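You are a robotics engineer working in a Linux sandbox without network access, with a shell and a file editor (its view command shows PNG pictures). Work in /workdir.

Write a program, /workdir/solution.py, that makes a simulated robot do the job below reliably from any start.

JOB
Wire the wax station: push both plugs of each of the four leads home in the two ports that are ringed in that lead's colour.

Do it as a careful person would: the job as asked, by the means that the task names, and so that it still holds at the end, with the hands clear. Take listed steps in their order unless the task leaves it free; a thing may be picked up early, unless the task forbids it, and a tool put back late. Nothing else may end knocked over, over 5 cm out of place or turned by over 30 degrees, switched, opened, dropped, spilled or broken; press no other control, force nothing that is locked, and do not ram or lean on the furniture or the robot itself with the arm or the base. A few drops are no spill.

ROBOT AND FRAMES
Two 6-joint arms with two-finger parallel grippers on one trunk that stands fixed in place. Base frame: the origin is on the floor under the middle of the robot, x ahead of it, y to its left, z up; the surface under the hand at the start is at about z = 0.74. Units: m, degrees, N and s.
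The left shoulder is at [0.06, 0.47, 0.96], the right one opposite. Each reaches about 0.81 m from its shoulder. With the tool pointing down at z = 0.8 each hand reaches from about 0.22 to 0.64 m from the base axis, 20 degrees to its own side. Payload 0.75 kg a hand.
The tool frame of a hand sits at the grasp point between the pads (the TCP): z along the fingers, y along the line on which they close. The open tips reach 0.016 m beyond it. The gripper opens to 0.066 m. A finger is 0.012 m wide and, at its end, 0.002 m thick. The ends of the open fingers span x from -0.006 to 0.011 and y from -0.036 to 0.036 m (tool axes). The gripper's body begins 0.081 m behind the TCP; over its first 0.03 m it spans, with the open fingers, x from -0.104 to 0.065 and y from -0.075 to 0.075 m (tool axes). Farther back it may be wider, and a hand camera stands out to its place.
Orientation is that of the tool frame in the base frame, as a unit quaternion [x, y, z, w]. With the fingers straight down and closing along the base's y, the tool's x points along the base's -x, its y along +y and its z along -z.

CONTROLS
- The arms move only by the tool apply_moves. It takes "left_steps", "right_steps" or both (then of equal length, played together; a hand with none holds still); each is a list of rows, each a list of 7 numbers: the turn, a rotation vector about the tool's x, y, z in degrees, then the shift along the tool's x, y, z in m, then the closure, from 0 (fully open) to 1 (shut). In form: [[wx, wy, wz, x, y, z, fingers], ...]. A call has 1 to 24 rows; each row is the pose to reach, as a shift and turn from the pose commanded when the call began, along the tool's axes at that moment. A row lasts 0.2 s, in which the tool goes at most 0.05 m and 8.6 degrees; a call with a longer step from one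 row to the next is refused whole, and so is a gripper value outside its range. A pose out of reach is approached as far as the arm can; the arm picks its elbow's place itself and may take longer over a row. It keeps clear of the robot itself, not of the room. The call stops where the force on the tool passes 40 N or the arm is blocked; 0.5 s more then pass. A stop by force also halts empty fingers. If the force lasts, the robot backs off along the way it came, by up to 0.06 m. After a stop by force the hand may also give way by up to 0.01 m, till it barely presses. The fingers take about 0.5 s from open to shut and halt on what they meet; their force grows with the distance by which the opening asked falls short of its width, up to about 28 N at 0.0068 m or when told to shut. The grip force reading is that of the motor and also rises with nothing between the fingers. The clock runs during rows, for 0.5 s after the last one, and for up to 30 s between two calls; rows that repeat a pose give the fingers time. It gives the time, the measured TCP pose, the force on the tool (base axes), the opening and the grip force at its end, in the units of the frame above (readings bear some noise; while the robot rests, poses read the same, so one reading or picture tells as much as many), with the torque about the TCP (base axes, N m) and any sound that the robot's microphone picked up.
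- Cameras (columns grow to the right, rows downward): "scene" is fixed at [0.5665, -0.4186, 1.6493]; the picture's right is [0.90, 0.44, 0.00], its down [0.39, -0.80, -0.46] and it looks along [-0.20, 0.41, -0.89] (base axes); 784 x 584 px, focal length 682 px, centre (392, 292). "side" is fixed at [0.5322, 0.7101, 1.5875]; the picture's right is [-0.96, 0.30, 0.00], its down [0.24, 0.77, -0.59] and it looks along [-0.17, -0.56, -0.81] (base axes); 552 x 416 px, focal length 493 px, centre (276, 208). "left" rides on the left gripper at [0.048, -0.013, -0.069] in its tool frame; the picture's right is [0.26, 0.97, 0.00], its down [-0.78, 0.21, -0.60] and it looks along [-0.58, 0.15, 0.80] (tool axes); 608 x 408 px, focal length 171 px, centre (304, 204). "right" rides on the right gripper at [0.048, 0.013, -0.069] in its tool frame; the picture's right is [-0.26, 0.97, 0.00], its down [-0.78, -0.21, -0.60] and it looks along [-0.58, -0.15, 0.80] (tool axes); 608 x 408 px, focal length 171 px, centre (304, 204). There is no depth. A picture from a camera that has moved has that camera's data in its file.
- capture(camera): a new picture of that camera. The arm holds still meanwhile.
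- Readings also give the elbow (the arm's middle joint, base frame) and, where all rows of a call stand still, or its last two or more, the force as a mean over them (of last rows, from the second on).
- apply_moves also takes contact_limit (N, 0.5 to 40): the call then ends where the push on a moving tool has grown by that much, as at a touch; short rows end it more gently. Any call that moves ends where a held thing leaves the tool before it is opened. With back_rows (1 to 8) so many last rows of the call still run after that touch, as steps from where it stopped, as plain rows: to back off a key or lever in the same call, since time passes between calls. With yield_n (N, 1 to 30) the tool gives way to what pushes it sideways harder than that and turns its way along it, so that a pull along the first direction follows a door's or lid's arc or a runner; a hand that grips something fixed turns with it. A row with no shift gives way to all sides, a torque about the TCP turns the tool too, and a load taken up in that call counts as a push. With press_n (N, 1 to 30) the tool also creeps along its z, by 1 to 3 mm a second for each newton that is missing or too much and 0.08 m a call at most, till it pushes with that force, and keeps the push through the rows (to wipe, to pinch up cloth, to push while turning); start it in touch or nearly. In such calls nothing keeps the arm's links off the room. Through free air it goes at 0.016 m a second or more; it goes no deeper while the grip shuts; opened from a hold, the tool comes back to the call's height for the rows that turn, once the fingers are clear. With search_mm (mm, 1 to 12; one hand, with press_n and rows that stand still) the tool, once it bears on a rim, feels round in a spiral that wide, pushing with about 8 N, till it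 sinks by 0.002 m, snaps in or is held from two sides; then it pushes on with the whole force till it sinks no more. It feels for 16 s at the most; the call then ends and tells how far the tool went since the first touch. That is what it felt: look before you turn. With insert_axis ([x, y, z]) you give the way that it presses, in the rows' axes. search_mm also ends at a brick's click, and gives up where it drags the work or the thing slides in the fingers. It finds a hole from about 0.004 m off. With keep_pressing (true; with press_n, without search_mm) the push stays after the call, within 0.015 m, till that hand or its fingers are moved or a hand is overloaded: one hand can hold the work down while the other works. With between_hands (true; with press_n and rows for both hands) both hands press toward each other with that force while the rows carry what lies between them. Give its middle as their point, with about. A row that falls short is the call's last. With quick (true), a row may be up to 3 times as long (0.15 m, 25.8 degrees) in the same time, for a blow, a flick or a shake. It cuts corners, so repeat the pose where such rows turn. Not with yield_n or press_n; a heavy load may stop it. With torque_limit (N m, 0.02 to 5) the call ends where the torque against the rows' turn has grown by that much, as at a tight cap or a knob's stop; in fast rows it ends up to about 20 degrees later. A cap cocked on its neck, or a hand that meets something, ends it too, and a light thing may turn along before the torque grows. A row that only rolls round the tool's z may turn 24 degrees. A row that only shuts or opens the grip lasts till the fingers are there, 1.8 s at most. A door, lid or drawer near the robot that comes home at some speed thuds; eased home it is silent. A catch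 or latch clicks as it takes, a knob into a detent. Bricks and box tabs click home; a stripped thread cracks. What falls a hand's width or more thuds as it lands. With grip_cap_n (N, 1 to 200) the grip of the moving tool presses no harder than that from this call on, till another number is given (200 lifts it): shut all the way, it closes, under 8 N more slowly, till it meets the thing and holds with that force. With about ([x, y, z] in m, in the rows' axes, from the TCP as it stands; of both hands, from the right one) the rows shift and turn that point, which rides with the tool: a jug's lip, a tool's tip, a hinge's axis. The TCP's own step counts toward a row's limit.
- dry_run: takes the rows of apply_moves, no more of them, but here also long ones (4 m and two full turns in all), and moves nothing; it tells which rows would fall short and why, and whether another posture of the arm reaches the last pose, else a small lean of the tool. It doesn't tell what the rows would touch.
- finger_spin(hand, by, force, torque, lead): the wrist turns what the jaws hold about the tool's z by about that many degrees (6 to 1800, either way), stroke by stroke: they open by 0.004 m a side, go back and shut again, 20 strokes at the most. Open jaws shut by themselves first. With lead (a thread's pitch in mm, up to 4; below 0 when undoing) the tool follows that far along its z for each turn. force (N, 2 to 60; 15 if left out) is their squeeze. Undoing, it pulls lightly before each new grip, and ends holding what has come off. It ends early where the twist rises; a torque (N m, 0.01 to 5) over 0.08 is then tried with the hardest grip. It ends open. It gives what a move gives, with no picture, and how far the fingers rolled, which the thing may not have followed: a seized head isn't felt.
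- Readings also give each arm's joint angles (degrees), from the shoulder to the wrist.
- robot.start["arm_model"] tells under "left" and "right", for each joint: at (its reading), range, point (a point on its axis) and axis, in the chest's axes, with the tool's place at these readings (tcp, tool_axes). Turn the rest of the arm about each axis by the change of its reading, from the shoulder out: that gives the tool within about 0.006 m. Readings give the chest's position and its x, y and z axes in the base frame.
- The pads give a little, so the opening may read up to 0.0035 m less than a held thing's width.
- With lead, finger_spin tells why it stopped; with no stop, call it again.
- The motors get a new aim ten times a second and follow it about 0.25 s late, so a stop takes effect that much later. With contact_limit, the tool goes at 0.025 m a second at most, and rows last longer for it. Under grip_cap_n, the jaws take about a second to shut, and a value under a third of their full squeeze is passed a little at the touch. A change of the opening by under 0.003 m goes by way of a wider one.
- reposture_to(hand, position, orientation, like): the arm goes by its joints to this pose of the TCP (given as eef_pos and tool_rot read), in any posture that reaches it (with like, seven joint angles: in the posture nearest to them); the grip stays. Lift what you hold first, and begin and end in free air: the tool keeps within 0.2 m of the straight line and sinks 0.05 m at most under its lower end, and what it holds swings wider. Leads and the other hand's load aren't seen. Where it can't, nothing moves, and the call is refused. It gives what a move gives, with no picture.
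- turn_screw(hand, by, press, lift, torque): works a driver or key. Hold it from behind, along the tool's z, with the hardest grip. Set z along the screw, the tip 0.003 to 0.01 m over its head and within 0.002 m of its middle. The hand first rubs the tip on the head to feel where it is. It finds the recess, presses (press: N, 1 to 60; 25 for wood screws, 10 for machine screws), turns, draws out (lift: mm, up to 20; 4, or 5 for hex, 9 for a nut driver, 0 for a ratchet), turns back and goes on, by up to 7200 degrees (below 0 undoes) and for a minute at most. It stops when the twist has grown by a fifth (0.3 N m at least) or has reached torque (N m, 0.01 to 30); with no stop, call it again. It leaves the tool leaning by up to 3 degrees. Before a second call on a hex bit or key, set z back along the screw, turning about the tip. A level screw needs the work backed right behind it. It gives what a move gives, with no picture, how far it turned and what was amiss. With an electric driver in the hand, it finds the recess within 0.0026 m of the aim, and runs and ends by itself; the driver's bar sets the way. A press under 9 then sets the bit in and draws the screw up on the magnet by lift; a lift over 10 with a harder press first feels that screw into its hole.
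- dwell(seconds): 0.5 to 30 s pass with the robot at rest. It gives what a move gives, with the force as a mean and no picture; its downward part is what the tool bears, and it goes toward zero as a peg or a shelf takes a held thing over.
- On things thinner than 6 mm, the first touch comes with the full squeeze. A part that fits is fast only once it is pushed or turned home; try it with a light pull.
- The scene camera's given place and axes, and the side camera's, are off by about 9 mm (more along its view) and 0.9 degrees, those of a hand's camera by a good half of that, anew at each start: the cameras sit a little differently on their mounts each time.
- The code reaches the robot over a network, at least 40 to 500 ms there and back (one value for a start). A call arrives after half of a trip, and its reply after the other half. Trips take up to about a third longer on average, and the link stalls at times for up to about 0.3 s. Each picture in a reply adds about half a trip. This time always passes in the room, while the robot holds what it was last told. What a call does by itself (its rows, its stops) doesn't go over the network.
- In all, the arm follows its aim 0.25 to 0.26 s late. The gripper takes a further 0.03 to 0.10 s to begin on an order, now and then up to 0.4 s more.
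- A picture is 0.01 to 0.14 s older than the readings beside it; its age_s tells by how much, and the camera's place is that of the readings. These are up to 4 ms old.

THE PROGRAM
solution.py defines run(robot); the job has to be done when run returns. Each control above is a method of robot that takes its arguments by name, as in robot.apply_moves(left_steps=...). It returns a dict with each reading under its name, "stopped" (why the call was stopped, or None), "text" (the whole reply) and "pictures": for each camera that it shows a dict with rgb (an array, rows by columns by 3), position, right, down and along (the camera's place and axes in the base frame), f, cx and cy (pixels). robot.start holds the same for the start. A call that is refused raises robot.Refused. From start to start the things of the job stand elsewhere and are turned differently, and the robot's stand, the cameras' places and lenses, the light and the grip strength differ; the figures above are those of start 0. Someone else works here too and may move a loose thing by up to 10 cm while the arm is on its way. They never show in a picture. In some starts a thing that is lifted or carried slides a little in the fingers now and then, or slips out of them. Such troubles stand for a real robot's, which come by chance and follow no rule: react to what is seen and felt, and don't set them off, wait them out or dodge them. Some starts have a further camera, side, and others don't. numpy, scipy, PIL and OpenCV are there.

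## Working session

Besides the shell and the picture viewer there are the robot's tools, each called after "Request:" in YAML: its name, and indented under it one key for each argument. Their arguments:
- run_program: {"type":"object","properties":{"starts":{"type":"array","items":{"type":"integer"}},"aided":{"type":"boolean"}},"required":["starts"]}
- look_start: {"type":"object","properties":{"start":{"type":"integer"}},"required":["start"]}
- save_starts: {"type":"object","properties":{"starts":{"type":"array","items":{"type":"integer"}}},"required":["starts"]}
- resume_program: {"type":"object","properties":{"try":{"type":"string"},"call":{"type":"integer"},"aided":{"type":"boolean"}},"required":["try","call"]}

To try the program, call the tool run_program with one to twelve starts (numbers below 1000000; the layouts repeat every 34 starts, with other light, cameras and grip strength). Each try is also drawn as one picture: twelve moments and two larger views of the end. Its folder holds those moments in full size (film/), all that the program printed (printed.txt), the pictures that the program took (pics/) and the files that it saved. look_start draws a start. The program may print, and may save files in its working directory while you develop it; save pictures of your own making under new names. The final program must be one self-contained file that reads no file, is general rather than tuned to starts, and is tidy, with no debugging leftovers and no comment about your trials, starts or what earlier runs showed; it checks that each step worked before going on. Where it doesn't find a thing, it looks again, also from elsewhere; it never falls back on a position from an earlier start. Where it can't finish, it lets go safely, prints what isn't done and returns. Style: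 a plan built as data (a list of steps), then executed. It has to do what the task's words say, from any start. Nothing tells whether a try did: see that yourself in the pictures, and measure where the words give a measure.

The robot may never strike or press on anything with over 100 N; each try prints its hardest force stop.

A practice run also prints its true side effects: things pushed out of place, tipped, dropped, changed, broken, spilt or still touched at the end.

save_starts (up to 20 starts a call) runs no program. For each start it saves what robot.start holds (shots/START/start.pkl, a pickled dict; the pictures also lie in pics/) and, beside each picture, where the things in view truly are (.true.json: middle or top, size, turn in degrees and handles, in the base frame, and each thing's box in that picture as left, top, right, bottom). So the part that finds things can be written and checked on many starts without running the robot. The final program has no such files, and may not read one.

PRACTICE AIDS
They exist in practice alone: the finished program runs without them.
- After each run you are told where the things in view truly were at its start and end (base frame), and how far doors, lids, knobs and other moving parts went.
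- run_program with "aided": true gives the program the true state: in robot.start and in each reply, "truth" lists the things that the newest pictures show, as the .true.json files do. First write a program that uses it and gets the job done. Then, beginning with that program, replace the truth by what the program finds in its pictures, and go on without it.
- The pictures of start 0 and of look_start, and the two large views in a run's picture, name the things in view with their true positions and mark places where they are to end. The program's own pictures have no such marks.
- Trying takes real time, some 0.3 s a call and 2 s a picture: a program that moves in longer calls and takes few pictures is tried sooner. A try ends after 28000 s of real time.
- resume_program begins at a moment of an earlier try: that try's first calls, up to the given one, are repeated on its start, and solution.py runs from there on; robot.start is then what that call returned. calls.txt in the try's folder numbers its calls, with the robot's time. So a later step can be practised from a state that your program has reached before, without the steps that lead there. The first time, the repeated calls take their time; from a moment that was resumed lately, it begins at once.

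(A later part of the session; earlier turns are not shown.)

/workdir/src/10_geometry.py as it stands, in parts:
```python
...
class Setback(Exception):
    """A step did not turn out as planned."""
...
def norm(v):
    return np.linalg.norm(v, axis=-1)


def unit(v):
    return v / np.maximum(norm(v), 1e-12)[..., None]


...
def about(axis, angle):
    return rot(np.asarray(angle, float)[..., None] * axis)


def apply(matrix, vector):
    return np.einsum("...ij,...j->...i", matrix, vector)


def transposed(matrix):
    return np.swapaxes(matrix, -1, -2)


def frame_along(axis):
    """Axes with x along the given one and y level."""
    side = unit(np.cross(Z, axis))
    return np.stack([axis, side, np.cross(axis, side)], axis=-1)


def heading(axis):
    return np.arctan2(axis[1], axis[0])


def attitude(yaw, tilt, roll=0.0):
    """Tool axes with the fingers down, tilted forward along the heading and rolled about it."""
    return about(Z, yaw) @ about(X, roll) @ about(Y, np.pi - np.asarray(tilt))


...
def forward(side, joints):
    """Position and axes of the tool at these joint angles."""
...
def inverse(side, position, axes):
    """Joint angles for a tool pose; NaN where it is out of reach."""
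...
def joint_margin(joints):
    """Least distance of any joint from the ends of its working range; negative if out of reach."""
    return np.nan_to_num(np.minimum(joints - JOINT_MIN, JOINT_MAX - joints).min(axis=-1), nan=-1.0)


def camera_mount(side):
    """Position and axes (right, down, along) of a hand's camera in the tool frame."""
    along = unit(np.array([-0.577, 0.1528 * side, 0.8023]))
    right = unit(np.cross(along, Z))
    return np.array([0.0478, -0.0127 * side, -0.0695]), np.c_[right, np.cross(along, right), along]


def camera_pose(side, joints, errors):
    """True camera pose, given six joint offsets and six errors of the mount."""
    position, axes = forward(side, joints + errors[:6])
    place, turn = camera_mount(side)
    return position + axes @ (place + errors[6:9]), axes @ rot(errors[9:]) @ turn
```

```bash
cd /workdir; cat > src/20_arm.py <<'E'


# ---------------------------------------------------------------- the arms

def eased(count):
    """Shares of a way for so many rows, starting and ending slowly."""
    return (1 - np.cos(np.linspace(0, np.pi, count + 1)[1:])) / 2


class Arm:
    """One arm, with its calibration and a model of the play that friction gives each joint."""

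    def __init__(self, robot, side):
        self.robot, self.side, self.name = robot, side, NAMES[side]
        self.errors = np.zeros(12)
        self.sense, self.sag = np.zeros(6), np.array([0, -0.2, 0, 0, 0, 0]) * DEG
        self.closure = 0.0
        self.read(robot.start)
        self.aim = self.joints.copy()

    def read(self, reply):
        axes = Rotation.from_quat(reply[f"{self.name}_tool_rot"]).as_matrix()
        self.joints = inverse(self.side, np.array(reply[f"{self.name}_eef_pos"]), axes)
        self.gap = reply[f"{self.name}_finger_gap"]
        self.force = np.array(reply[f"{self.name}_force"])

    def pose(self, joints=None):
        """True tool pose at these joint readings, or at the present ones."""
        return forward(self.side, (self.joints if joints is None else joints) + self.errors[:6])

    def solve(self, position, axes):
        """Joint readings at which the tool truly has this pose."""
        return inverse(self.side, position, axes) - self.errors[:6]

    def look(self):
        view = View(self, self.robot.capture(camera=self.name)["pictures"][self.name])
        self.joints = view.joints
        return view

    def send(self, aims, closures, **options):
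        """Commands these joint angles and closures, one row each, until done or stopped."""
        for first in range(0, len(aims), 24):
            part = slice(first, first + 24)
            origin, start = forward(self.side, self.aim)
            positions, axes = forward(self.side, aims[part])
            turns = Rotation.from_matrix(start.T @ axes).as_rotvec(degrees=True)
            rows = np.c_[turns, (positions - origin) @ start, closures[part]]
            reply = self.robot.apply_moves(**{f"{self.name}_steps": rows.tolist()}, **options)
            self.read(reply)
            self.aim, self.closure = aims[part][-1], closures[part][-1]
            if reply["stopped"]:
                self.aim = self.joints + self.sag
                break
        return reply

    def lead(self, path):
        """Commands that bring the joints along a path in spite of their play."""
        aims, anchor = [], self.joints
        for joints in path:
            moved = abs(joints - anchor) > 0.08 * DEG
            self.sense = np.where(moved, np.sign(joints - anchor), self.sense)
            anchor = np.where(moved, joints, anchor)
            aims.append(joints + self.sense * JOINT_PLAY + self.sag)
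        return np.array(aims)

    def follow(self, path, gap=None, pace=0.03, free=True, **options):
        """Moves through joint angles at about this length a row; in free air it learns the sag."""
        path = np.vstack([self.joints, path])
        positions, axes = forward(self.side, path)
        turns = Rotation.from_matrix(transposed(axes[:-1]) @ axes[1:]).magnitude()
        way = np.r_[0, np.cumsum(np.maximum(norm(np.diff(positions, axis=0)), turns * 0.33) + 1e-9)]
        marks = way[-1] * np.r_[eased(int(way[-1] / pace * np.pi / 2) + 2), 1]
        aims = self.lead(np.array([np.interp(marks, way, column) for column in path.T]).T)
        closure = self.closure if gap is None else 1 - gap / FULL_GAP
        reply = self.send(aims, np.interp(marks, way[[0, -1]], [self.closure, closure]), **options)
        if free and reply["stopped"]:
            raise Setback(f"the {self.name} arm was stopped: {reply['stopped']}")
        if free:
            self.sag = self.sag + 0.6 * (path[-1] - self.joints)
        return reply

    def line(self, position, axes, start=None):
        """Joint path of a straight move to a nearby pose."""
        origin, first = self.pose(start)
        shares = np.linspace(0, 1, 9)[1:, None]
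        turn = Rotation.from_matrix(first.T @ axes).as_rotvec()
        path = self.solve(origin + shares * (position - origin), first @ rot(shares * turn))
        if not np.isfinite(path).all():
            raise Setback(f"out of the {self.name} arm's reach")
        return path

    def shift(self, offset, **options):
        position, axes = self.pose()
        return self.follow(self.line(position + offset, axes), **options)

    def settle(self, position, axes, onward, within=0.0006):
        """Comes to rest at a pose with every joint already leaning the way the tool goes next."""
        goal = self.solve(position, axes)
        sense = np.sign(self.solve(position + 0.01 * onward, axes) - goal)
        if not np.isfinite(sense).all():
            raise Setback(f"out of the {self.name} arm's reach")
        for _ in range(4):
            run_up = goal - sense * np.array([0.7, 0.7, 0.4, 0.15, 0, 0, 0])[:, None] * DEG
            if norm(self.pose(run_up[0])[0] - self.pose()[0]) > 0.02:
                self.follow(self.line(*self.pose(run_up[0])), pace=0.015)
            self.sense = sense
            aims = run_up + sense * JOINT_PLAY + self.sag
            aims[:2] -= 2 * sense * JOINT_PLAY
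            aims = np.vstack([(self.aim + aims[0]) / 2, aims])
            if self.send(aims, np.full(len(aims), self.closure))["stopped"]:
                raise Setback(f"the {self.name} hand met something")
            miss = position - self.pose()[0]
            self.sag = self.sag + 0.8 * (goal - self.joints)
            if norm(np.cross(miss, onward)) < within:
                return

    def grip(self, gap):
        self.send(np.tile(self.aim, (3, 1)), np.full(3, 1 - gap / FULL_GAP))
E
cat > src/30_vision.py <<'E'


# ---------------------------------------------------------------- seeing

def sample(image, pixels):
    return ndimage.map_coordinates(image, [pixels[..., 1], pixels[..., 0]], order=1, mode="nearest")


class View:
    """A hand camera's picture, with the joint angles at which it was taken."""

    def __init__(self, arm, picture):
        self.arm, self.gap = arm, arm.gap
        self.rgb = picture["rgb"].astype(np.float32) / 255
        self.focal, self.middle = picture["f"], np.array([picture["cx"], picture["cy"]]) - 0.5
        place, turn = camera_mount(arm.side)
        axes = np.c_[picture["right"], picture["down"], picture["along"]] @ turn.T
        self.joints = inverse(arm.side, np.array(picture["position"]) - axes @ place, axes)
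        hue, saturation, value = cv2.split(cv2.cvtColor(self.rgb, cv2.COLOR_RGB2HSV))
        hue = (hue + 60) % 360 - 60
        vivid = (saturation > 0.42) & (saturation * value > 0.12)
        self.masks = {colour: vivid & (hue > low) & (hue < high) for colour, (low, high) in HUES.items()}
        self.update()

    def update(self):
        self.position, self.axes = camera_pose(self.arm.side, self.joints, self.arm.errors)

    def signal(self, colour, gamma=2.2):
        return self.rgb ** gamma @ np.float32(TINTS[colour])

    def project(self, points):
        local = (points - self.position) @ self.axes
        return self.middle + self.focal * local[..., :2] / np.maximum(local[..., 2:], 1e-3)

    def local_rays(self, pixels):
        flat = (pixels - self.middle) / self.focal
        return np.concatenate([flat, np.ones_like(flat[..., :1])], axis=-1)


def ellipse_through(points):
    """Middle and the matrix that maps the unit circle onto the ellipse."""
    middle, size, angle = cv2.fitEllipse(np.float32(points))
    return np.array(middle), about(Z, angle * DEG)[:2, :2] * np.array(size) / 2


def circle(count):
    angles = np.arange(count) * 2 * np.pi / count
    return np.c_[np.cos(angles), np.sin(angles)]


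def ring_edges(signal, contour):
    """Sub-pixel points on the inner and outer edge of a whole ring, or None if it is no ring."""
    middle, shape = ellipse_through(contour)
    if not 4 < min(norm(shape.T)) <= max(norm(shape.T)) < 65:
        return None
    spokes, scale = circle(24) @ shape.T, np.linspace(0.25, 1.4, 47)
    profile = sample(signal, middle + spokes[:, None] * scale[:, None])
    profile -= np.median(profile[:, (scale > 0.72) & (scale < 0.9)].max(axis=1)) / 2
    on, rows = profile > 0, np.arange(len(spokes))
    if on[:, 0].any() or on[:, -1].any() or not on.any(axis=1).all():
        return None
    first, last = on.argmax(axis=1), len(scale) - 1 - on[:, ::-1].argmax(axis=1)
    inner, outer = (scale[k] + (scale[k + step] - scale[k]) * profile[rows, k]
                    / (profile[rows, k] - profile[rows, k + step]) for k, step in ((first, -1), (last, 1)))
    edges = middle + spokes * np.array([inner, outer])[..., None]
    middle, shape = ellipse_through(edges[1])
    rough = norm((edges[1] - middle) @ np.linalg.pinv(shape).T).std()
    ratio = inner / outer
    return edges[:, ::2] if rough < 0.025 and 0.4 < np.median(ratio) < 0.7 and ratio.std() < 0.07 else None


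@dataclass(eq=False)
class Sighting:
    """A ring in one picture: rays to its inner and outer edge, in the camera's axes."""
    side: int
    joints: np.ndarray
    focal: float
    colour: str
    rays: np.ndarray

    def place(self, errors):
        """Where the ring is, going by its apparent size."""
        rim = unit(self.rays[1])
        distance = 2 * RING_RADII[1] / norm(rim - np.roll(rim, len(rim) // 2, axis=0)).max()
        position, axes = camera_pose(self.side, self.joints, errors)
        return position + distance * axes @ unit(rim.mean(axis=0))


def find_rings(view):
    for colour, mask in view.masks.items():
        signal = view.signal(colour)
        contours, tree = cv2.findContours(np.uint8(mask), cv2.RETR_CCOMP, cv2.CHAIN_APPROX_NONE)
        for k, contour in enumerate(contours):
            has_hole = tree[0, k, 2] >= 0 and tree[0, k, 3] < 0
            edges = ring_edges(signal, contour) if has_hole and len(contour) >= 24 else None
            if edges is not None:
                yield Sighting(view.arm.side, view.joints, view.focal, colour, view.local_rays(edges))


@dataclass(eq=False)
class Port:
    colour: str
    position: np.ndarray
    axis: np.ndarray = field(default_factory=X.copy)
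    sightings: list = field(default_factory=list)
    filled: bool = False


class Row:
    """The row of ports, and the calibration of the arms on their rings."""

    def __init__(self, arms):
        self.arms, self.ports, self.strays = arms, [], []
        self.table, self.inward, self.blur = 0.74, X, 0.2

    def note(self, view):
        self.strays += find_rings(view)

    def discover(self):
        """Takes the two best attested places of each colour as its ports; tells if all are found."""
        self.strays += [sighting for port in self.ports for sighting in port.sightings]
        self.ports = []
        for colour in HUES:
            places = np.array([s.place(self.arms[s.side].errors) for s in self.strays if s.colour == colour])
            places = places.reshape(-1, 3)
            places = places[abs(places[:, 2] - self.table - PORT_HEIGHT) < 0.05]
            for _ in range(2):
                near = norm(places[:, None] - places) < 0.05
                if len(places):
                    middle = np.median(places[near[near.sum(axis=1).argmax()]], axis=0)
                    self.ports.append(Port(colour, middle))
                    places = places[norm(places - middle) > 0.08]
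        self.ports.sort(key=lambda port: -port.position[1])
        return len(self.ports) == 2 * len(HUES)

    def calibrate(self, reach=0.02):
        """Fits the ports' places and the arms' errors to the edges of all rings seen."""
        for sighting in list(self.strays):
            place = sighting.place(self.arms[sighting.side].errors)
            for port in self.ports:
                if port.colour == sighting.colour and norm(port.position - place) < reach:
                    port.sightings.append(sighting)
                    self.strays.remove(sighting)
                    break
        owner, seen = zip(*[(k, s) for k, port in enumerate(self.ports) for s in port.sightings])
        owner, count = np.array(owner), len(self.ports)
        sides, joints, focal, rays = (np.array([getattr(s, name) for s in seen])
                                      for name in ("side", "joints", "focal", "rays"))
        spread = np.r_[np.array([1, 1.5, 1.5, 3, 3, 3]) * DEG, [0.004] * 3, [0.5 * DEG] * 3]

        def unpack(x):
            return dict(zip(self.arms, x[:24].reshape(2, 12))), x[24:-1].reshape(count, 4), x[-1]

        def row_yaw(places):
            return -np.arctan(np.polyfit(places[:, 1], places[:, 0], 1)[0])

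        def misfit(x):
            errors, places, blur = unpack(x)
            origin, world = np.zeros((len(seen), 3)), np.zeros_like(rays)
            for side in self.arms:
                own = sides == side
                origin[own], axes = camera_pose(side, joints[own], errors[side])
                world[own] = rays[own] @ transposed(axes)[:, None]
            normal = about(Z, places[owner, 3])[:, None, None, :, 0]
            centre = (places[owner, :3] - origin)[:, None, None]
            facing = (world * normal).sum(axis=-1)
            depth = (centre * normal).sum(axis=-1) / facing
            hits = world * depth[..., None] - centre
            radial = unit(hits - hits.mean(axis=2, keepdims=True))
            scale = focal[:, None, None] / depth * facing / norm(np.cross(np.cross(normal, radial), world))
            pixels = ((hits * radial).sum(axis=-1) - RING_RADII[:, None]) * abs(scale) + np.array([[blur], [-blur]])
            return np.r_[(pixels / (1 + (pixels / 0.8) ** 2) ** 0.25).ravel(), x[:24] / np.tile(spread, 2),
                         np.diff(places[:, 2]) / 0.0004, (places[:, 3] - row_yaw(places)) / DEG, blur / 0.3]

        start = np.r_[np.ravel([arm.errors for arm in self.arms.values()]),
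                      np.ravel([[*port.position, heading(port.axis)] for port in self.ports]), self.blur]
        errors, places, self.blur = unpack(least_squares(misfit, start, x_scale="jac", ftol=1e-5, max_nfev=25).x)
        for side, arm in self.arms.items():
            arm.errors = errors[side]
        for port, place in zip(self.ports, places):
            port.position, port.axis = place[:3], about(Z, place[3])[:, 0]
        self.table, self.inward = places[:, 2].mean() - PORT_HEIGHT, about(Z, row_yaw(places))[:, 0]


def barrel(*sections):
    """Points on circles round the x axis, each given by its place on the axis and its radius."""
    return np.vstack([np.c_[np.full(32, place), radius * circle(32)] for place, radius in sections])


PLUG_BODY = barrel((-PLUG_HALF, PLUG_RADIUS), (PLUG_HALF, PLUG_RADIUS))
PLUG_BOOT = barrel((-PLUG_HALF, 0.0045), (-PLUG_HALF - BOOT_LENGTH, 0.003))


def outline(solid, pixels, count):
    """Evenly spaced points of a convex solid on its outline in a picture, with the outward normals."""
    corner = cv2.convexHull(np.float32(pixels), returnPoints=False)[:, 0]
    following = np.roll(corner, -1)
    sides = pixels[following] - pixels[corner]
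    way = np.r_[0, np.cumsum(norm(sides))]
    edge, share = np.divmod(np.interp(np.arange(count) * way[-1] / count, way, np.arange(len(way))), 1)
    edge = edge.astype(int)
    points = solid[corner[edge]] + share[:, None] * (solid[following[edge]] - solid[corner[edge]])
    return points, unit(sides[edge][:, ::-1] * [1, -1])


def depth_inside(corners, pixels):
    """How far pixels lie inside the convex hull of corners; negative outside."""
    hull = cv2.convexHull(np.float32(corners))
    return np.array([cv2.pointPolygonTest(hull, (float(u), float(v)), True) for u, v in pixels])


def trace(signal, pixels, normals, reach):
    """How far along each normal the signal falls most steeply, and by how much."""
    steps = np.arange(-reach - 2, reach + 2.1, 0.25)
    profile = sample(signal, pixels[:, None] + normals[:, None] * steps[:, None])
    fall = -ndimage.gaussian_filter1d(profile, 2.5, axis=1, order=1, mode="nearest") * 10
    beyond = np.roll(profile, -8, axis=1).clip(0)
    score = (fall - beyond) * (1 - 0.4 * (steps / reach) ** 2)
    peak = (fall >= np.roll(fall, 1, axis=1)) & (fall >= np.roll(fall, -1, axis=1)) & (abs(steps) <= reach)
    best = np.where(peak, score, -9).argmax(axis=1).clip(1, len(steps) - 2)
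    rows = np.arange(len(pixels))
    before, top, after = (fall[rows, best + k] for k in (-1, 0, 1))
    offset = steps[best] + 0.125 * (after - before) / np.maximum(2 * top - before - after, 1e-6)
    return offset, np.where(peak[rows, best], top - beyond[rows, best], 0)


def fit_plug(view, colour, centre, axes, spread, reaches=(6, 4, 2.5, 2)):
    """Fits a plug's outline to a picture, from a guess whose x axis points to the pin.

    spread is the guess's uncertainty: along its three axes, then in turn about its y and z.
    Gives the middle of the body, its axes, and the share of the outline that was found.
    """
    signal = view.signal(colour, gamma=1.4)

    def place(x):
        return centre + axes @ (x * spread)[:3], axes @ rot(np.r_[0, (x * spread)[3:]])

    def show(x, points):
        middle, frame = place(x)
        return view.project(middle + points @ frame.T)

    x = np.zeros(5)
    for reach in reaches:
        body, boot = show(x, PLUG_BODY), show(x, PLUG_BOOT)
        (on_body, body_out), (on_boot, boot_out) = outline(PLUG_BODY, body, 64), outline(PLUG_BOOT, boot, 24)
        keep = np.r_[depth_inside(boot, show(x, on_body)) < -1.5,
                     (depth_inside(body, show(x, on_boot)) < -1.5) & (on_boot[:, 0] > PLUG_BOOT[-1, 0] + 0.001)]
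        points, normals = np.r_[on_body, on_boot][keep], np.r_[body_out, boot_out][keep]
        pixels = show(x, points)
        offset, strength = trace(signal, pixels, normals, reach)
        edges, trust = pixels + offset[:, None] * normals, np.clip(strength / 0.06 - 0.5, 0, 1)
        for _ in range(4):
            miss = ((edges - show(x, points)) * normals).sum(axis=1)
            slope = np.array([((show(x + 1e-3 * e, points) - show(x, points)) * normals).sum(axis=1) * 1e3
                              for e in np.eye(5)])
            weight = trust / (1 + (miss / (0.3 * reach)) ** 2) ** 2
            x += np.linalg.solve(slope * weight @ slope.T + np.eye(5), slope * weight @ miss - x)
    return *place(x), float(np.mean((trust > 0.5) & (abs(miss) < 1)))
E
cat > dev/hook.py <<'E'


# ================================================================ development only
import builtins, pickle, time, traceback
np.set_printoptions(precision=4, suppress=True, linewidth=200)
DEV = dict(log=[], pics=0, t=0.0, views=[])
def dbg(*a):
    with open('dbg.txt', 'a') as f: builtins.print(f"[{len(DEV['log'])} t={DEV['t']:.0f} p={DEV['pics']}]", *a, file=f)
class Recorder:
    def __init__(s, robot): s._r = robot; s.start = robot.start; s.Refused = robot.Refused; DEV['robot'] = s; s.truth = robot.start.get('truth')
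    def __getattr__(s, name):
        def call(**kw):
            r = getattr(s._r, name)(**kw); e = dict(r); e['pictures'] = {}
            for c, p in r['pictures'].items():
                DEV['pics'] += 1; e['pictures'][c] = dict(p, rgb=cv2.imencode('.png', p['rgb'], [cv2.IMWRITE_PNG_COMPRESSION, 1])[1])
            DEV['t'] = r.get('t', DEV['t']); DEV['log'].append((name, kw, e)); s.truth = r.get('truth', s.truth)
            if r['stopped']: dbg('STOP', r['stopped'])
            return r
        return call
_run = run
def run(robot):
    try: _run(Recorder(robot))
    except BaseException: dbg(traceback.format_exc()); raise
    finally: pickle.dump(dict(start={k: v for k, v in robot.start.items()}, log=DEV['log'], extra=DEV.get('extra')), open('log.pkl', 'wb'))
E
cat > dev/exp1.py <<'E'


def run(robot):
    arms = {s: Arm(robot, s) for s in (1, -1)}; row = Row(arms)
    def go(arm, p, R, **kw):
        q = arm.solve(np.array(p), R); arm.follow(np.linspace(arm.joints, q, 20)[1:], **kw)
        dbg('go', np.round((arm.pose()[0] - p) * 1000, 1), np.round(arm.sag / DEG, 2))
    for s, arm in arms.items(): go(arm, [0.32, 0.45 * s, 1.02], attitude(0, 0))
    for s, arm in arms.items():
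        for x, y, z, yaw, tilt in [(.33, .40, .93, -10, 5), (.36, .33, .90, -60, 10), (.36, .2, .86, 0, 5), (.38, .15, .89, -65, 25), (.38, .05, .89, 0, 20), (.36, .03, .87, 60, 10), (.38, .2, .90, 70, 25), (.40, .3, .88, 10, 22), (.32, .45, 1.02, 0, 0)]:
            go(arm, [x, y * s, z], attitude(yaw * s * DEG, tilt * DEG)); n = len(row.strays); row.note(arm.look()); dbg(len(row.strays) - n)
    t = time.process_time(); dbg(row.discover(), [(p.colour, p.position) for p in row.ports]); row.calibrate(0.06); row.calibrate()
    dbg('cal', time.process_time() - t, row.table, row.inward, row.blur, len(row.strays))
    for p in row.ports: dbg(p.colour, p.position, heading(p.axis) / DEG, len(p.sightings))
    for arm in arms.values(): dbg(arm.errors[:6] / DEG, arm.errors[6:9], arm.errors[9:] / DEG)
    robot.capture(camera='scene'); T = robot.truth; T = T['things'] if isinstance(T, dict) else T
    DEV['extra'] = dict(errors={s: a.errors for s, a in arms.items()}, table=row.table, ports=[(p.colour, p.position, p.axis) for p in row.ports])
    arm = arms[-1]; GRIP = np.array([0.0025, 0, 0.0125]); TILT = 30 * DEG
    for colour in ('blue', 'yellow'):
        robot.capture(camera='scene'); T = robot.truth; T = T['things'] if isinstance(T, dict) else T
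        c = min((np.array(t['centre']) for t in T if t['name'] == colour + ' plug'), key=lambda c: c[1])
        e = min((np.array(k) for t in T if t['name'] == colour + ' lead' for k in t['corners']), key=lambda k: norm(k - c))
        a = unit((c - e) * [1, 1, 0]); c[2] = row.table + PLUG_RADIUS; F = frame_along(a)
        for h, sp in ((0.05, 0.006), (0.018, 0.003)):
            R = attitude(heading(F[:, 0]), TILT); p = c + h * Z - R @ GRIP
            if h > 0.03: go(arm, p + 0.05 * Z, R, gap=0.024)
            arm.settle(p, R, -Z); v = arm.look()
            c, F, qual = fit_plug(v, colour, c, F, np.array([sp, sp, 0.001, 0.02, 0.15]), (10, 6, 4, 2.5, 2)); dbg('plug', c, F[:, 0], qual, 'miss', (arm.pose()[0] - p) * 1000)
        R = attitude(heading(F[:, 0]), TILT); p = c - R @ GRIP - 0.002 * F[:, 0]
        arm.follow(arm.line(p - 0.001 * Z, R), pace=0.005, free=False); dbg('down', (arm.pose()[0] - p) * 1000, arm.force); arm.look()
        arm.grip(0); dbg('gap', arm.gap); P, R = arm.pose(); lc, lF = R.T @ (c - P), R.T @ F; dbg('prior', lc, lF[:, 0])
        def inhand(lc, lF):
            v = arm.look(); P, R = arm.pose(); c, F, qual = fit_plug(v, colour, P + R @ lc, R @ lF, np.array([.002, .002, .001, .06, .04]))
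            dbg('inhand', R.T @ (c - P), (R.T @ F)[:, 0], qual); return R.T @ (c - P), R.T @ F
        lc, lF = inhand(lc, lF)
        arm.shift(0.07 * Z); lc, lF = inhand(lc, lF)
        port = [p for p in row.ports if p.colour == colour][-1]; roll = 0 if colour == 'blue' else 20 * DEG
        def at(depth, up=0):
            R = frame_along(port.axis) @ about(X, roll) @ frame_along(apply(attitude(0, TILT), lF[:, 0])).T @ attitude(0, TILT)
            return port.position + (depth - PLUG_HALF) * port.axis + up * Z - R @ lc, R
        go(arm, *at(-0.06, 0.03)); lc, lF = inhand(lc, lF)
        arm.settle(*at(-0.022), port.axis); inhand(lc, lF)
        def state(tag, r):
            P, R = arm.pose(); f = P + R @ (lc + PLUG_HALF * lF[:, 0]) - port.position
            dbg(tag, np.round(f * 1000, 1), np.round(R @ lF[:, 0], 3), arm.force, arm.gap, [l for l in r['text'].split('\n') if not l.startswith(('left', 'right', 'chest', 't:'))])
        for d in list(np.arange(-0.018, 0.0161, 0.002)) + list(np.arange(0.012, -0.0241, -0.002)):
            r = arm.send(arm.lead([arm.solve(*at(d))] * 2), np.ones(2)); state(f'{d*1000:.0f}', r)
            if abs(d - 0.016) < 1e-4 or abs(d) < 1e-4: inhand(lc, lF)
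        for d in (-0.015, -0.01, 0, 0.008, 0.014, 0):
            r = arm.follow(arm.line(*at(d)), pace=0.004, free=False); state(f'again {d*1000:.0f}', r)
        arm.grip(0.026); arm.look(); arm.shift(0.04 * Z - 0.015 * X); v = arm.look()
        c, F, qual = fit_plug(v, colour, port.position - PLUG_HALF * port.axis, frame_along(port.axis), np.array([.005, .001, .001, .03, .03])); dbg('seated', (c + PLUG_HALF * F[:, 0] - port.position) * 1000, F[:, 0], qual)
        arm.shift(0.05 * Z - 0.05 * X); arm.look()
E
cat > dev/mk.sh <<'E'
#!/bin/bash
# mk.sh [extra files]: builds solution.py with the development hook
cd /workdir; cat src/*.py "$@" dev/hook.py > solution.py; python3 -c "import solution"
E
chmod +x dev/mk.sh; dev/mk.sh dev/exp1.py; python3 - <<'E'
import sys; sys.path.insert(0,'/workdir')
from solution import *
for s in (1,-1):
  for x, y, z, yaw, tilt in [(.33, .40, .93, -10, 5), (.36, .33, .90, -60, 10), (.36, .2, .86, 0, 5), (.38, .15, .89, -65, 25), (.38, .05, .89, 0, 20), (.36, .03, .87, 60, 10), (.38, .2, .90, 70, 25), (.40, .3, .88, 10, 22), (.32, .45, 1.02, 0, 0)]:
    q=inverse(s,np.array([x,y*s,z]),attitude(yaw*s*DEG,tilt*DEG)); print(np.round(q/DEG), joint_margin(q)/DEG)
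print(attitude(0,0),attitude(0,.5))
E
```

```text
[-15. -12. 129.   0.  58.  -5.] 40.62130605260258
[-21.  -1. 125.  -8.  49.  44.] 39.17889126015793
[-44.  17. 108.   4.  52. -46.] 41.76222645716643
[-41.  13. 111. -18.  34.  37.] 24.310619808185955
[-59.  32.  79.  20.  60. -68.] 34.14847284983497
[ -59.   45.   57.    9.   83. -120.] 20.743267920946973
[ -50.   25.   89.   22.   79. -127.] 40.601044285425026
[-34.   6. 123.  25.  38. -63.] 27.99695777818469
[ -4. -18. 116.   0.  82.  -4.] 38.439433170377946
[ 15. -12. 129.  -0.  58.   5.] 40.62130605260258
[ 21.  -1. 125.   8.  49. -44.] 39.17889126015793
[ 44.  17. 108.  -4.  52.  46.] 41.76222645716643
[ 41.  13. 111.  18.  34. -37.] 24.310619808185955
[ 59.  32.  79. -20.  60.  68.] 34.14847284983497
[ 59.  45.  57.  -9.  83. 120.] 20.743267920946973
[ 50.  25.  89. -22.  79. 127.] 40.601044285425026
[ 34.   6. 123. -25.  38.  63.] 27.99695777818469
[  4. -18. 116.  -0.  82.   4.] 38.439433170377946
[[-1.  0.  0.]
 [ 0.  1.  0.]
 [-0.  0. -1.]] [[-0.8776  0.      0.4794]
 [ 0.      1.      0.    ]
 [-0.4794  0.     -0.8776]]
```

Request:
run_program:
  starts: [0]
  aided: true

```text
start 0: the program crashed; ended at 223 s after 138 calls; force stops 0; side effects: yellow lead b is still touched; picture: runs/008_start0/film.png
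truly, at the start (base frame, m): green lead middle [0.321, 0.029, 0.744]; green plug middle [0.278, 0.269, 0.746], turned -179.0 degrees; green plug middle [0.398, -0.204, 0.746], turned 14.0 degrees; red lead middle [0.345, 0.239, 0.744]; red plug middle [0.336, 0.484, 0.746], turned 180.0 degrees; red plug middle [0.38, -0.003, 0.746], turned 12.0 degrees; blue lead middle [0.399, -0.028, 0.742]; blue plug middle [0.376, 0.216, 0.746], turned -178.0 degrees; blue plug middle [0.423, -0.273, 0.746], turned 7.0 degrees; yellow lead middle [0.328, 0.042, 0.742]; yellow plug middle [0.357, 0.281, 0.746], turned 8.0 degrees; yellow plug middle [0.308, -0.197, 0.746], turned 155.0 degrees
truly, at the end (base frame, m): green lead middle [0.322, 0.029, 0.743]; green plug middle [0.276, 0.27, 0.747], turned -178.0 degrees; green plug middle [0.396, -0.205, 0.747], turned 17.0 degrees; red lead middle [0.345, 0.239, 0.743]; red plug middle [0.334, 0.484, 0.747], turned 1.0 degrees; red plug middle [0.377, -0.004, 0.747], turned -169.0 degrees; blue lead middle [0.395, -0.032, 0.742]; blue plug middle [0.377, 0.206, 0.747], turned 33.0 degrees; blue plug middle [0.485, -0.229, 0.747], turned -126.0 degrees; yellow lead middle [0.347, 0.11, 0.765]; yellow plug middle [0.352, 0.28, 0.747], turned 5.0 degrees; yellow plug middle [0.436, 0.131, 0.806], turned -97.0 degrees
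Traceback (most recent call last):
  File "solution.py", line 577, in run
    try: _run(Recorder(robot))
         ~~~~^^^^^^^^^^^^^^^^^
  File "solution.py", line 544, in run
    arm.settle(*at(-0.022), port.axis); inhand(lc, lF)
    ~~~~~~~~~~^^^^^^^^^^^^^^^^^^^^^^^^
  File "solution.py", line 227, in settle
    raise Setback(f"out of the {self.name} arm's reach")
<run_path>.Setback: out of the right arm's reach
```

```bash
cd /workdir; cut -c1-220 runs/008_start0/dbg.txt
```

```text
[1 t=4 p=0] go [-1.9 -0.4  1.2] [-0.12  0.23 -0.24  0.26  0.1  -0.09]
[2 t=9 p=0] go [-1.2  0.  -0.6] [ 0.51  0.09 -0.33 -0.68  0.28  0.95]
[3 t=11 p=0] go [-0.5 -0.4 -3. ] [ 0.   -0.06 -0.32  0.15  0.22 -0.05]
[4 t=11 p=1] 1
[5 t=15 p=1] go [ 2.8 -2.4  1.2] [ 0.03 -0.3   0.11  0.37  0.1  -0.06]
[6 t=15 p=2] 2
[7 t=20 p=2] go [ 0.4  2.2 -0.5] [ 0.1  -0.39  0.17 -0.21 -0.21  0.34]
[8 t=20 p=3] 2
[9 t=26 p=3] go [-0.7  1.7  0.6] [ 0.03 -0.19 -0.06 -0.17 -0.17  0.2 ]
[10 t=26 p=4] 3
[11 t=31 p=4] go [ 1.3  0.1 -2.6] [ 0.03 -0.56  0.27 -0.35 -0.45  0.31]
[12 t=31 p=5] 4
[13 t=36 p=5] go [ 1.4 -0.6 -0.8] [-0.07 -0.81  0.66 -0.25 -0.6   0.32]
[14 t=36 p=6] 1
[15 t=39 p=6] go [0.6 0.6 0.7] [-0.17 -0.53  0.36 -0.21 -0.18  0.17]
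[16 t=39 p=7] 0
[17 t=44 p=7] go [-1.  -0.3  1.2] [-0.17 -0.24  0.11 -0.13  0.09 -0.02]
[18 t=44 p=8] 4
[19 t=48 p=8] go [-2.9 -3.1  2. ] [-0.25  0.27 -0.11  0.55  0.05 -0.33]
[20 t=48 p=9] 0
[21 t=50 p=9] go [ 0.1  0.3 -3. ] [ 0.57 -0.28 -0.33 -0.84  0.37  0.95]
[22 t=50 p=10] 1
[23 t=54 p=10] go [0.2 3.2 0.9] [ 0.51 -0.32 -0.21 -1.37  0.36  1.37]
[24 t=54 p=11] 1
[25 t=59 p=11] go [-0.3  0.4  2.6] [ 0.16 -0.26  0.03 -0.61 -0.15  0.74]
[26 t=59 p=12] 2
[27 t=65 p=12] go [-1.2  0.9  1.7] [ 0.11 -0.07 -0.1  -0.93 -0.07  0.6 ]
[28 t=65 p=13] 3
[29 t=70 p=13] go [ 2.4 -0.7 -0.5] [ 0.1  -0.25  0.06 -0.4  -0.18  0.23]
[30 t=70 p=14] 2
[31 t=75 p=14] go [-1.2  1.8 -1.2] [-0.02 -0.58  0.53 -0.45 -0.5   0.18]
[32 t=75 p=15] 2
[33 t=78 p=15] go [ 0.4 -0.3  0.1] [ 0.02 -0.36  0.22 -0.39 -0.07  0.05]
[34 t=78 p=16] 1
[35 t=83 p=16] go [-1.4  0.4  1.7] [ 0.05 -0.02  0.02 -0.74  0.09  0.72]
[36 t=83 p=17] 2
[37 t=86 p=17] go [-3.  -1.7 -1. ] [ 0.57  0.25 -0.33 -1.17  0.06  0.96]
[38 t=86 p=18] 0
[38 t=86 p=18] True [('red', array([0.5025, 0.3481, 0.7834])), ('yellow', array([0.5071, 0.2892, 0.7833])), ('yellow', array([0.5025, 0.1333, 0.783 ])), ('red', array([0.5004, 0.0775, 0.7841])), ('green', array([0.51  , 
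[38 t=86 p=18] cal 2.4831380489999995 0.74623756656612 [1.     0.0082 0.    ] 0.20992579631317823 0
[38 t=86 p=18] red [0.5076 0.3545 0.7882] 0.34578301660873867 3
[38 t=86 p=18] yellow [0.5081 0.2947 0.7882] 0.4133528307354376 4
[38 t=86 p=18] yellow [0.5092 0.139  0.7883] 0.482844013838515 3
[38 t=86 p=18] red [0.5096 0.0828 0.7883] 0.5333733390921667 3
[38 t=86 p=18] green [0.51   0.0266 0.7883] 0.5052633037940263 4
[38 t=86 p=18] blue [ 0.5107 -0.0299  0.7882] 0.4227798916961177 4
[38 t=86 p=18] blue [ 0.5119 -0.1658  0.7881] 0.41929099574450196 7
[38 t=86 p=18] green [ 0.5129 -0.296   0.7882] 0.4758943790650601 3
[38 t=86 p=18] [ 0.0685 -0.3676 -0.0224  1.1197  0.9677 -2.4782] [-0.0037 -0.0058 -0.0009] [-0.2728 -0.1085  0.0199]
[38 t=86 p=18] [-0.0008 -0.3633 -0.1392  1.5182 -0.6111 -2.933 ] [-0.0043  0.0017  0.0023] [-0.4472 -0.2752 -0.1183]
[42 t=97 p=20] go [ 2.7  5.  -1.4] [ 0.23 -0.11  0.07 -0.76  0.27  0.37]
[46 t=104 p=21] plug [ 0.4262 -0.267   0.752 ] [ 0.1275 -0.9918 -0.0031] 0.7619047619047619 miss [ 0.916  -0.5134  0.7026]
[51 t=112 p=22] plug [ 0.4263 -0.2678  0.7507] [ 0.1018 -0.9948 -0.0062] 0.9137931034482759 miss [ 0.4868 -0.9577  0.3288]
[52 t=115 p=22] down [-1.4273  2.2964 -1.2179] [-1.7 -2.3  0.5]
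[54 t=116 p=23] gap 0.0116
[54 t=116 p=23] prior [-0.0018  0.0015  0.0133] [-0.8634  0.0014  0.5045]
[55 t=116 p=24] inhand [-0.0017  0.0003  0.0139] [-0.8495 -0.0079  0.5275] 0.6666666666666666
[57 t=118 p=25] inhand [-0.0021  0.0002  0.0144] [-0.8498 -0.0137  0.527 ] 0.6296296296296297
[59 t=125 p=25] go [-0.2 -0.8  0.2] [-0.03 -0.2   0.25 -0.96 -0.08  0.97]
[60 t=125 p=26] inhand [-0.0024  0.      0.0149] [-0.8582 -0.0154  0.5131] 0.6481481481481481
[64 t=132 p=27] inhand [-0.0025 -0.0001  0.0152] [-0.8629 -0.015   0.5051] 0.5818181818181818
[65 t=133 p=27] -18 [-17.2   0.5   0.1] [ 1.     0.005 -0.001] [-4.3 -3.9  1.4] 0.0116 []
[66 t=134 p=27] -16 [-15.2   1.3  -0.7] [1.    0.019 0.005] [0.3 0.6 0.9] 0.0116 []
[67 t=135 p=27] -14 [-14.4   0.2  -0.4] [ 1.     0.003 -0.004] [-4.8 -4.4  1.5] 0.0116 []
[68 t=136 p=27] -12 [-10.8   2.1   0.5] [1.    0.015 0.005] [-4.8 -3.9  2.3] 0.0116 []
[69 t=136 p=27] -10 [-10.6   0.9  -0. ] [ 1.     0.007 -0.003] [-5.4 -4.8  1.3] 0.0116 []
[70 t=137 p=27] -8 [-8.2  0.4 -0.6] [1.    0.013 0.001] [-7.3 -4.5  3.7] 0.0116 []
[71 t=138 p=27] -6 [-7.5  0.5 -0.3] [ 1.     0.003 -0.003] [-8.5 -5.   4.3] 0.0116 []
[72 t=140 p=27] -4 [-6.6  0.5 -0.5] [ 1.     0.003 -0.003] [-11.3  -8.1   4.7] 0.0116 []
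[73 t=140 p=27] -2 [-5.9  0.8 -0.9] [ 1.     0.003 -0.005] [-12.8  -9.5   6.9] 0.0116 []
[74 t=141 p=27] -0 [-5.6  1.  -2.5] [ 1.     0.004 -0.007] [-13.8  -8.8   6.4] 0.0116 []
[75 t=141 p=28] inhand [-0.0029 -0.0002  0.0148] [-0.8877 -0.0294  0.4594] 0.7272727272727273
[76 t=142 p=28] 2 [-5.   1.1 -4.3] [ 1.     0.005 -0.011] [-15.6  -9.4   6.2] 0.0116 []
[77 t=143 p=28] 4 [-4.7  1.1 -5.3] [ 1.     0.007 -0.015] [-16.5 -10.    4.6] 0.0116 []
[78 t=144 p=28] 6 [-4.5  1.1 -5.8] [ 1.     0.004 -0.018] [-17.3 -10.3   5.4] 0.0117 []
[79 t=145 p=28] 8 [-3.7  1.1 -7.3] [ 1.     0.004 -0.021] [-19.2 -10.9   5.4] 0.0117 []
[80 t=146 p=28] 10 [-3.   1.  -8.9] [ 1.     0.009 -0.025] [-20.7 -11.8   6.2] 0.0117 []
[81 t=147 p=28] 12 [-3.   1.1 -9. ] [ 1.     0.011 -0.026] [-17.6  -7.6  -0.6] 0.0117 []
[82 t=148 p=28] 14 [ -1.5   1.3 -11.6] [ 1.     0.007 -0.03 ] [-24.1 -13.1   6.9] 0.0117 []
[83 t=149 p=28] 16 [ -1.4   1.3 -11.9] [ 0.999  0.011 -0.038] [-22.2 -10.6  -1. ] 0.0117 []
[84 t=149 p=29] inhand [-0.0016 -0.0004  0.0148] [-0.8722 -0.0468  0.4869] 0.4909090909090909
[85 t=150 p=29] 12 [ -1.    1.1 -11. ] [ 0.999 -0.013 -0.032] [-14.1  -3.7  -3.3] 0.0116 []
[86 t=151 p=29] 10 [ -1.    1.2 -11. ] [ 1.    -0.004 -0.03 ] [-9.9 -1.  -5. ] 0.0117 []
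[87 t=152 p=29] 8 [ -1.3   0.7 -10.6] [ 1.     0.006 -0.017] [ 0.5  4.9 -6.4] 0.0116 []
[88 t=153 p=29] 6 [ -1.4   0.7 -10.4] [ 1.     0.017 -0.023] [-6.1 -2.4 -6.7] 0.0116 []
[89 t=154 p=29] 4 [-1.6  0.4 -9.5] [ 1.     0.007 -0.013] [ 3.3  3.5 -7.6] 0.0116 []
[90 t=155 p=29] 2 [-2.4 -0.1 -7.9] [ 1.     0.015 -0.011] [ 5.5  8.  -7.7] 0.0115 []
[91 t=156 p=29] 0 [-2.4  0.2 -7.2] [ 1.     0.006 -0.007] [ 7.   7.2 -8.2] 0.0115 []
[92 t=156 p=30] inhand [-0.0045 -0.0005  0.0144] [-0.898  -0.0414  0.4381] 0.6181818181818182
[93 t=157 p=30] -2 [-3.5  0.  -4.7] [ 1.     0.018 -0.005] [ 9.8  7.6 -9.2] 0.0115 []
[94 t=158 p=30] -4 [-4.2  0.  -3.9] [1.    0.009 0.001] [ 9.6  6.6 -9. ] 0.0115 []
[95 t=159 p=30] -6 [-7.6  0.1 -4.1] [ 1.     0.006 -0.005] [ 5.5  3.8 -6.3] 0.0115 []
[96 t=160 p=30] -8 [-8.8  1.9  1. ] [1.    0.009 0.003] [ 4.8  3.5 -3.2] 0.0115 []
[97 t=161 p=30] -10 [-9.8  0.4  0.5] [1.    0.005 0.005] [ 5.1  4.5 -2.9] 0.0115 []
[98 t=162 p=30] -12 [-11.7   0.4   0.7] [ 1.     0.002 -0.003] [ 4.   3.4 -3.3] 0.0115 []
[99 t=163 p=30] -14 [-14.1   1.4   0.9] [1.    0.008 0.001] [ 5.7  4.  -4.3] 0.0115 []
[100 t=164 p=30] -16 [-16.2  -1.1   1.1] [1.    0.003 0.001] [ 3.2  2.4 -1.9] 0.0115 []
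[101 t=165 p=30] -18 [-17.3   1.2   0.7] [1.    0.005 0.007] [ 4.7  4.6 -4. ] 0.0115 []
[102 t=166 p=30] -20 [-20.8   1.   -0.4] [1.    0.012 0.004] [ 4.5  3.1 -3.4] 0.0115 []
[103 t=167 p=30] -22 [-23.   -0.7  -0.1] [ 1.     0.012 -0.001] [ 5.7  4.7 -4. ] 0.0115 []
[104 t=168 p=30] -24 [-24.2  -0.    0.1] [1.    0.006 0.002] [ 5.9  4.1 -3.6] 0.0115 []
[105 t=170 p=30] again -15 [-15.8   1.3   0.1] [ 1.     0.005 -0.004] [-4.3 -4.2  1.5] 0.0115 []
[106 t=171 p=30] again -10 [-10.7   1.9   0.4] [ 1.     0.006 -0.001] [-5.7 -4.5  1.8] 0.0115 []
[107 t=173 p=30] again 0 [-7.6  4.8 -2.9] [ 1.     0.008 -0.011] [-11.   -5.8   3.7] 0.0115 []
[108 t=176 p=30] again 8 [-7.1 10.  -7.2] [ 0.999  0.022 -0.023] [-19.2  -7.3   4.6] 0.0115 []
[109 t=178 p=30] again 14 [ -7.   12.9 -10.9] [ 0.999  0.04  -0.031] [-22.3  -9.4   4.7] 0.0115 []
[110 t=181 p=30] again 0 [-7.7  8.  -4.4] [ 1.     0.022 -0.007] [ 2.3  6.3 -4.5] 0.0115 []
[114 t=184 p=32] seated [ 0.0002 -0.0146  0.0029] [ 1.      0.0073 -0.    ] 0.0
[119 t=193 p=34] go [3.2 0.5 0.5] [ 0.06 -0.38  0.28 -0.73 -0.31 -0.01]
[123 t=200 p=35] plug [ 0.31   -0.1896  0.7519] [ 0.082  -0.9966 -0.0031] 0.8095238095238095 miss [ 0.414  -1.2414 -0.5775]
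[129 t=210 p=36] plug [ 0.3102 -0.1896  0.7507] [ 0.0618 -0.9981 -0.0049] 0.8275862068965517 miss [ 0.5109 -0.4193  0.9172]
[130 t=213 p=36] down [-2.2536  0.2801 -0.7666] [-1.9 -5.1  2.6]
[132 t=214 p=37] gap 0.0112
[132 t=214 p=37] prior [-0.0002  0.0024  0.0128] [-0.8635  0.0062  0.5043]
[133 t=214 p=38] inhand [-0.0001  0.0004  0.0138] [-0.841  -0.0104  0.5409] 0.7222222222222222
[135 t=216 p=39] inhand [-0.0005  0.0003  0.0144] [-0.8401 -0.0164  0.5421] 0.6666666666666666
[137 t=223 p=39] go [-3.2 -2.4 -8.6] [ 0.15 -0.13 -0.55 -0.03  0.04 -0.38]
[138 t=223 p=40] inhand [-0.0007  0.0002  0.015 ] [-0.8488 -0.0187  0.5284] 0.6481481481481481
[138 t=223 p=40] Traceback (most recent call last):
  File "solution.py", line 577, in run
    try: _run(Recorder(robot))
         ~~~~^^^^^^^^^^^^^^^^^
  File "solution.py", line 544, in run
    arm.settle(*at(-0.022), port.axis); inhand(lc, lF)
    ~~~~~~~~~~^^^^^^^^^^^^^^^^^^^^^^^^
  File "solution.py", line 227, in settle
    raise Setback(f"out of the {self.name} arm's reach")
<run_path>.Setback: out of the right arm's reach
```

```bash
cd /workdir; cat > dev/lib.py <<'E'
import sys,glob,pickle,types,os
import numpy as np, cv2
np.set_printoptions(precision=4,suppress=True,linewidth=200)
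exec(''.join(open(f).read() for f in sorted(glob.glob('/workdir/src/*.py'))))
def rundir(r): return sorted(glob.glob(f'/workdir/runs/{r}*'))[0]
def load(r):
    L=pickle.load(open(rundir(r)+'/log.pkl','rb')); P=[None]; last=L['start']
    for name,kw,e in L['log']:
        if 'left_eef_pos' in e: last=e
        for c,p in e['pictures'].items(): P.append((c,p,last))
    L['P']=P; return L
def pic(L,i):
    c,p,last=L['P'][i]; return dict(p,rgb=cv2.imdecode(p['rgb'],1))
def mkview(L,i,errors=None):
    c,p,last=L['P'][i]; s=1 if c=='left' else -1
    arm=Arm(types.SimpleNamespace(start=last),s); arm.errors=(errors or L['extra']['errors'])[s]
    v=View(arm,pic(L,i)); arm.joints=v.joints; return v
def sheet(ims,nc,out='/workdir/dev/a.png'):
    ims=list(ims)
    while len(ims)%nc: ims.append(ims[0]*0)
    cv2.imwrite(out,np.vstack([np.hstack(ims[i:i+nc]) for i in range(0,len(ims),nc)]))
E
cat > dev/lg.py <<'E'
"""lg.py run scale ncol crop(x0,y0,x1,y1|-) picture numbers..."""
exec(open('/workdir/dev/lib.py').read())
L=load(sys.argv[1]); sc=float(sys.argv[2]); nc=int(sys.argv[3]); crop=sys.argv[4]; ims=[]
idx=[k for a in sys.argv[5:] for k in (range(int(a.split('-')[0]),int(a.split('-')[1])+1) if '-' in a else [int(a)])]
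for i in idx:
    n=L['P'][i][0]; im=pic(L,i)['rgb'][:,:,::-1]
    im=im[::-1,::-1] if n in('left','right') else cv2.resize(im,(608,408))
    if crop!='-': x0,y0,x1,y1=map(int,crop.split(',')); im=im[y0:y1,x0:x1]
    im=cv2.resize(im,None,fx=sc,fy=sc,interpolation=cv2.INTER_CUBIC if sc>1 else cv2.INTER_AREA)
    cv2.putText(im,str(i),(5,20),0,0.7,(0,255,255),2); ims.append(im)
sheet(ims,nc)
E
python3 dev/lg.py 008 3.2 4 245,155,365,275 22 23 24 25 26 27 28 29 30 31 36 40
```

```text
(no output)
```

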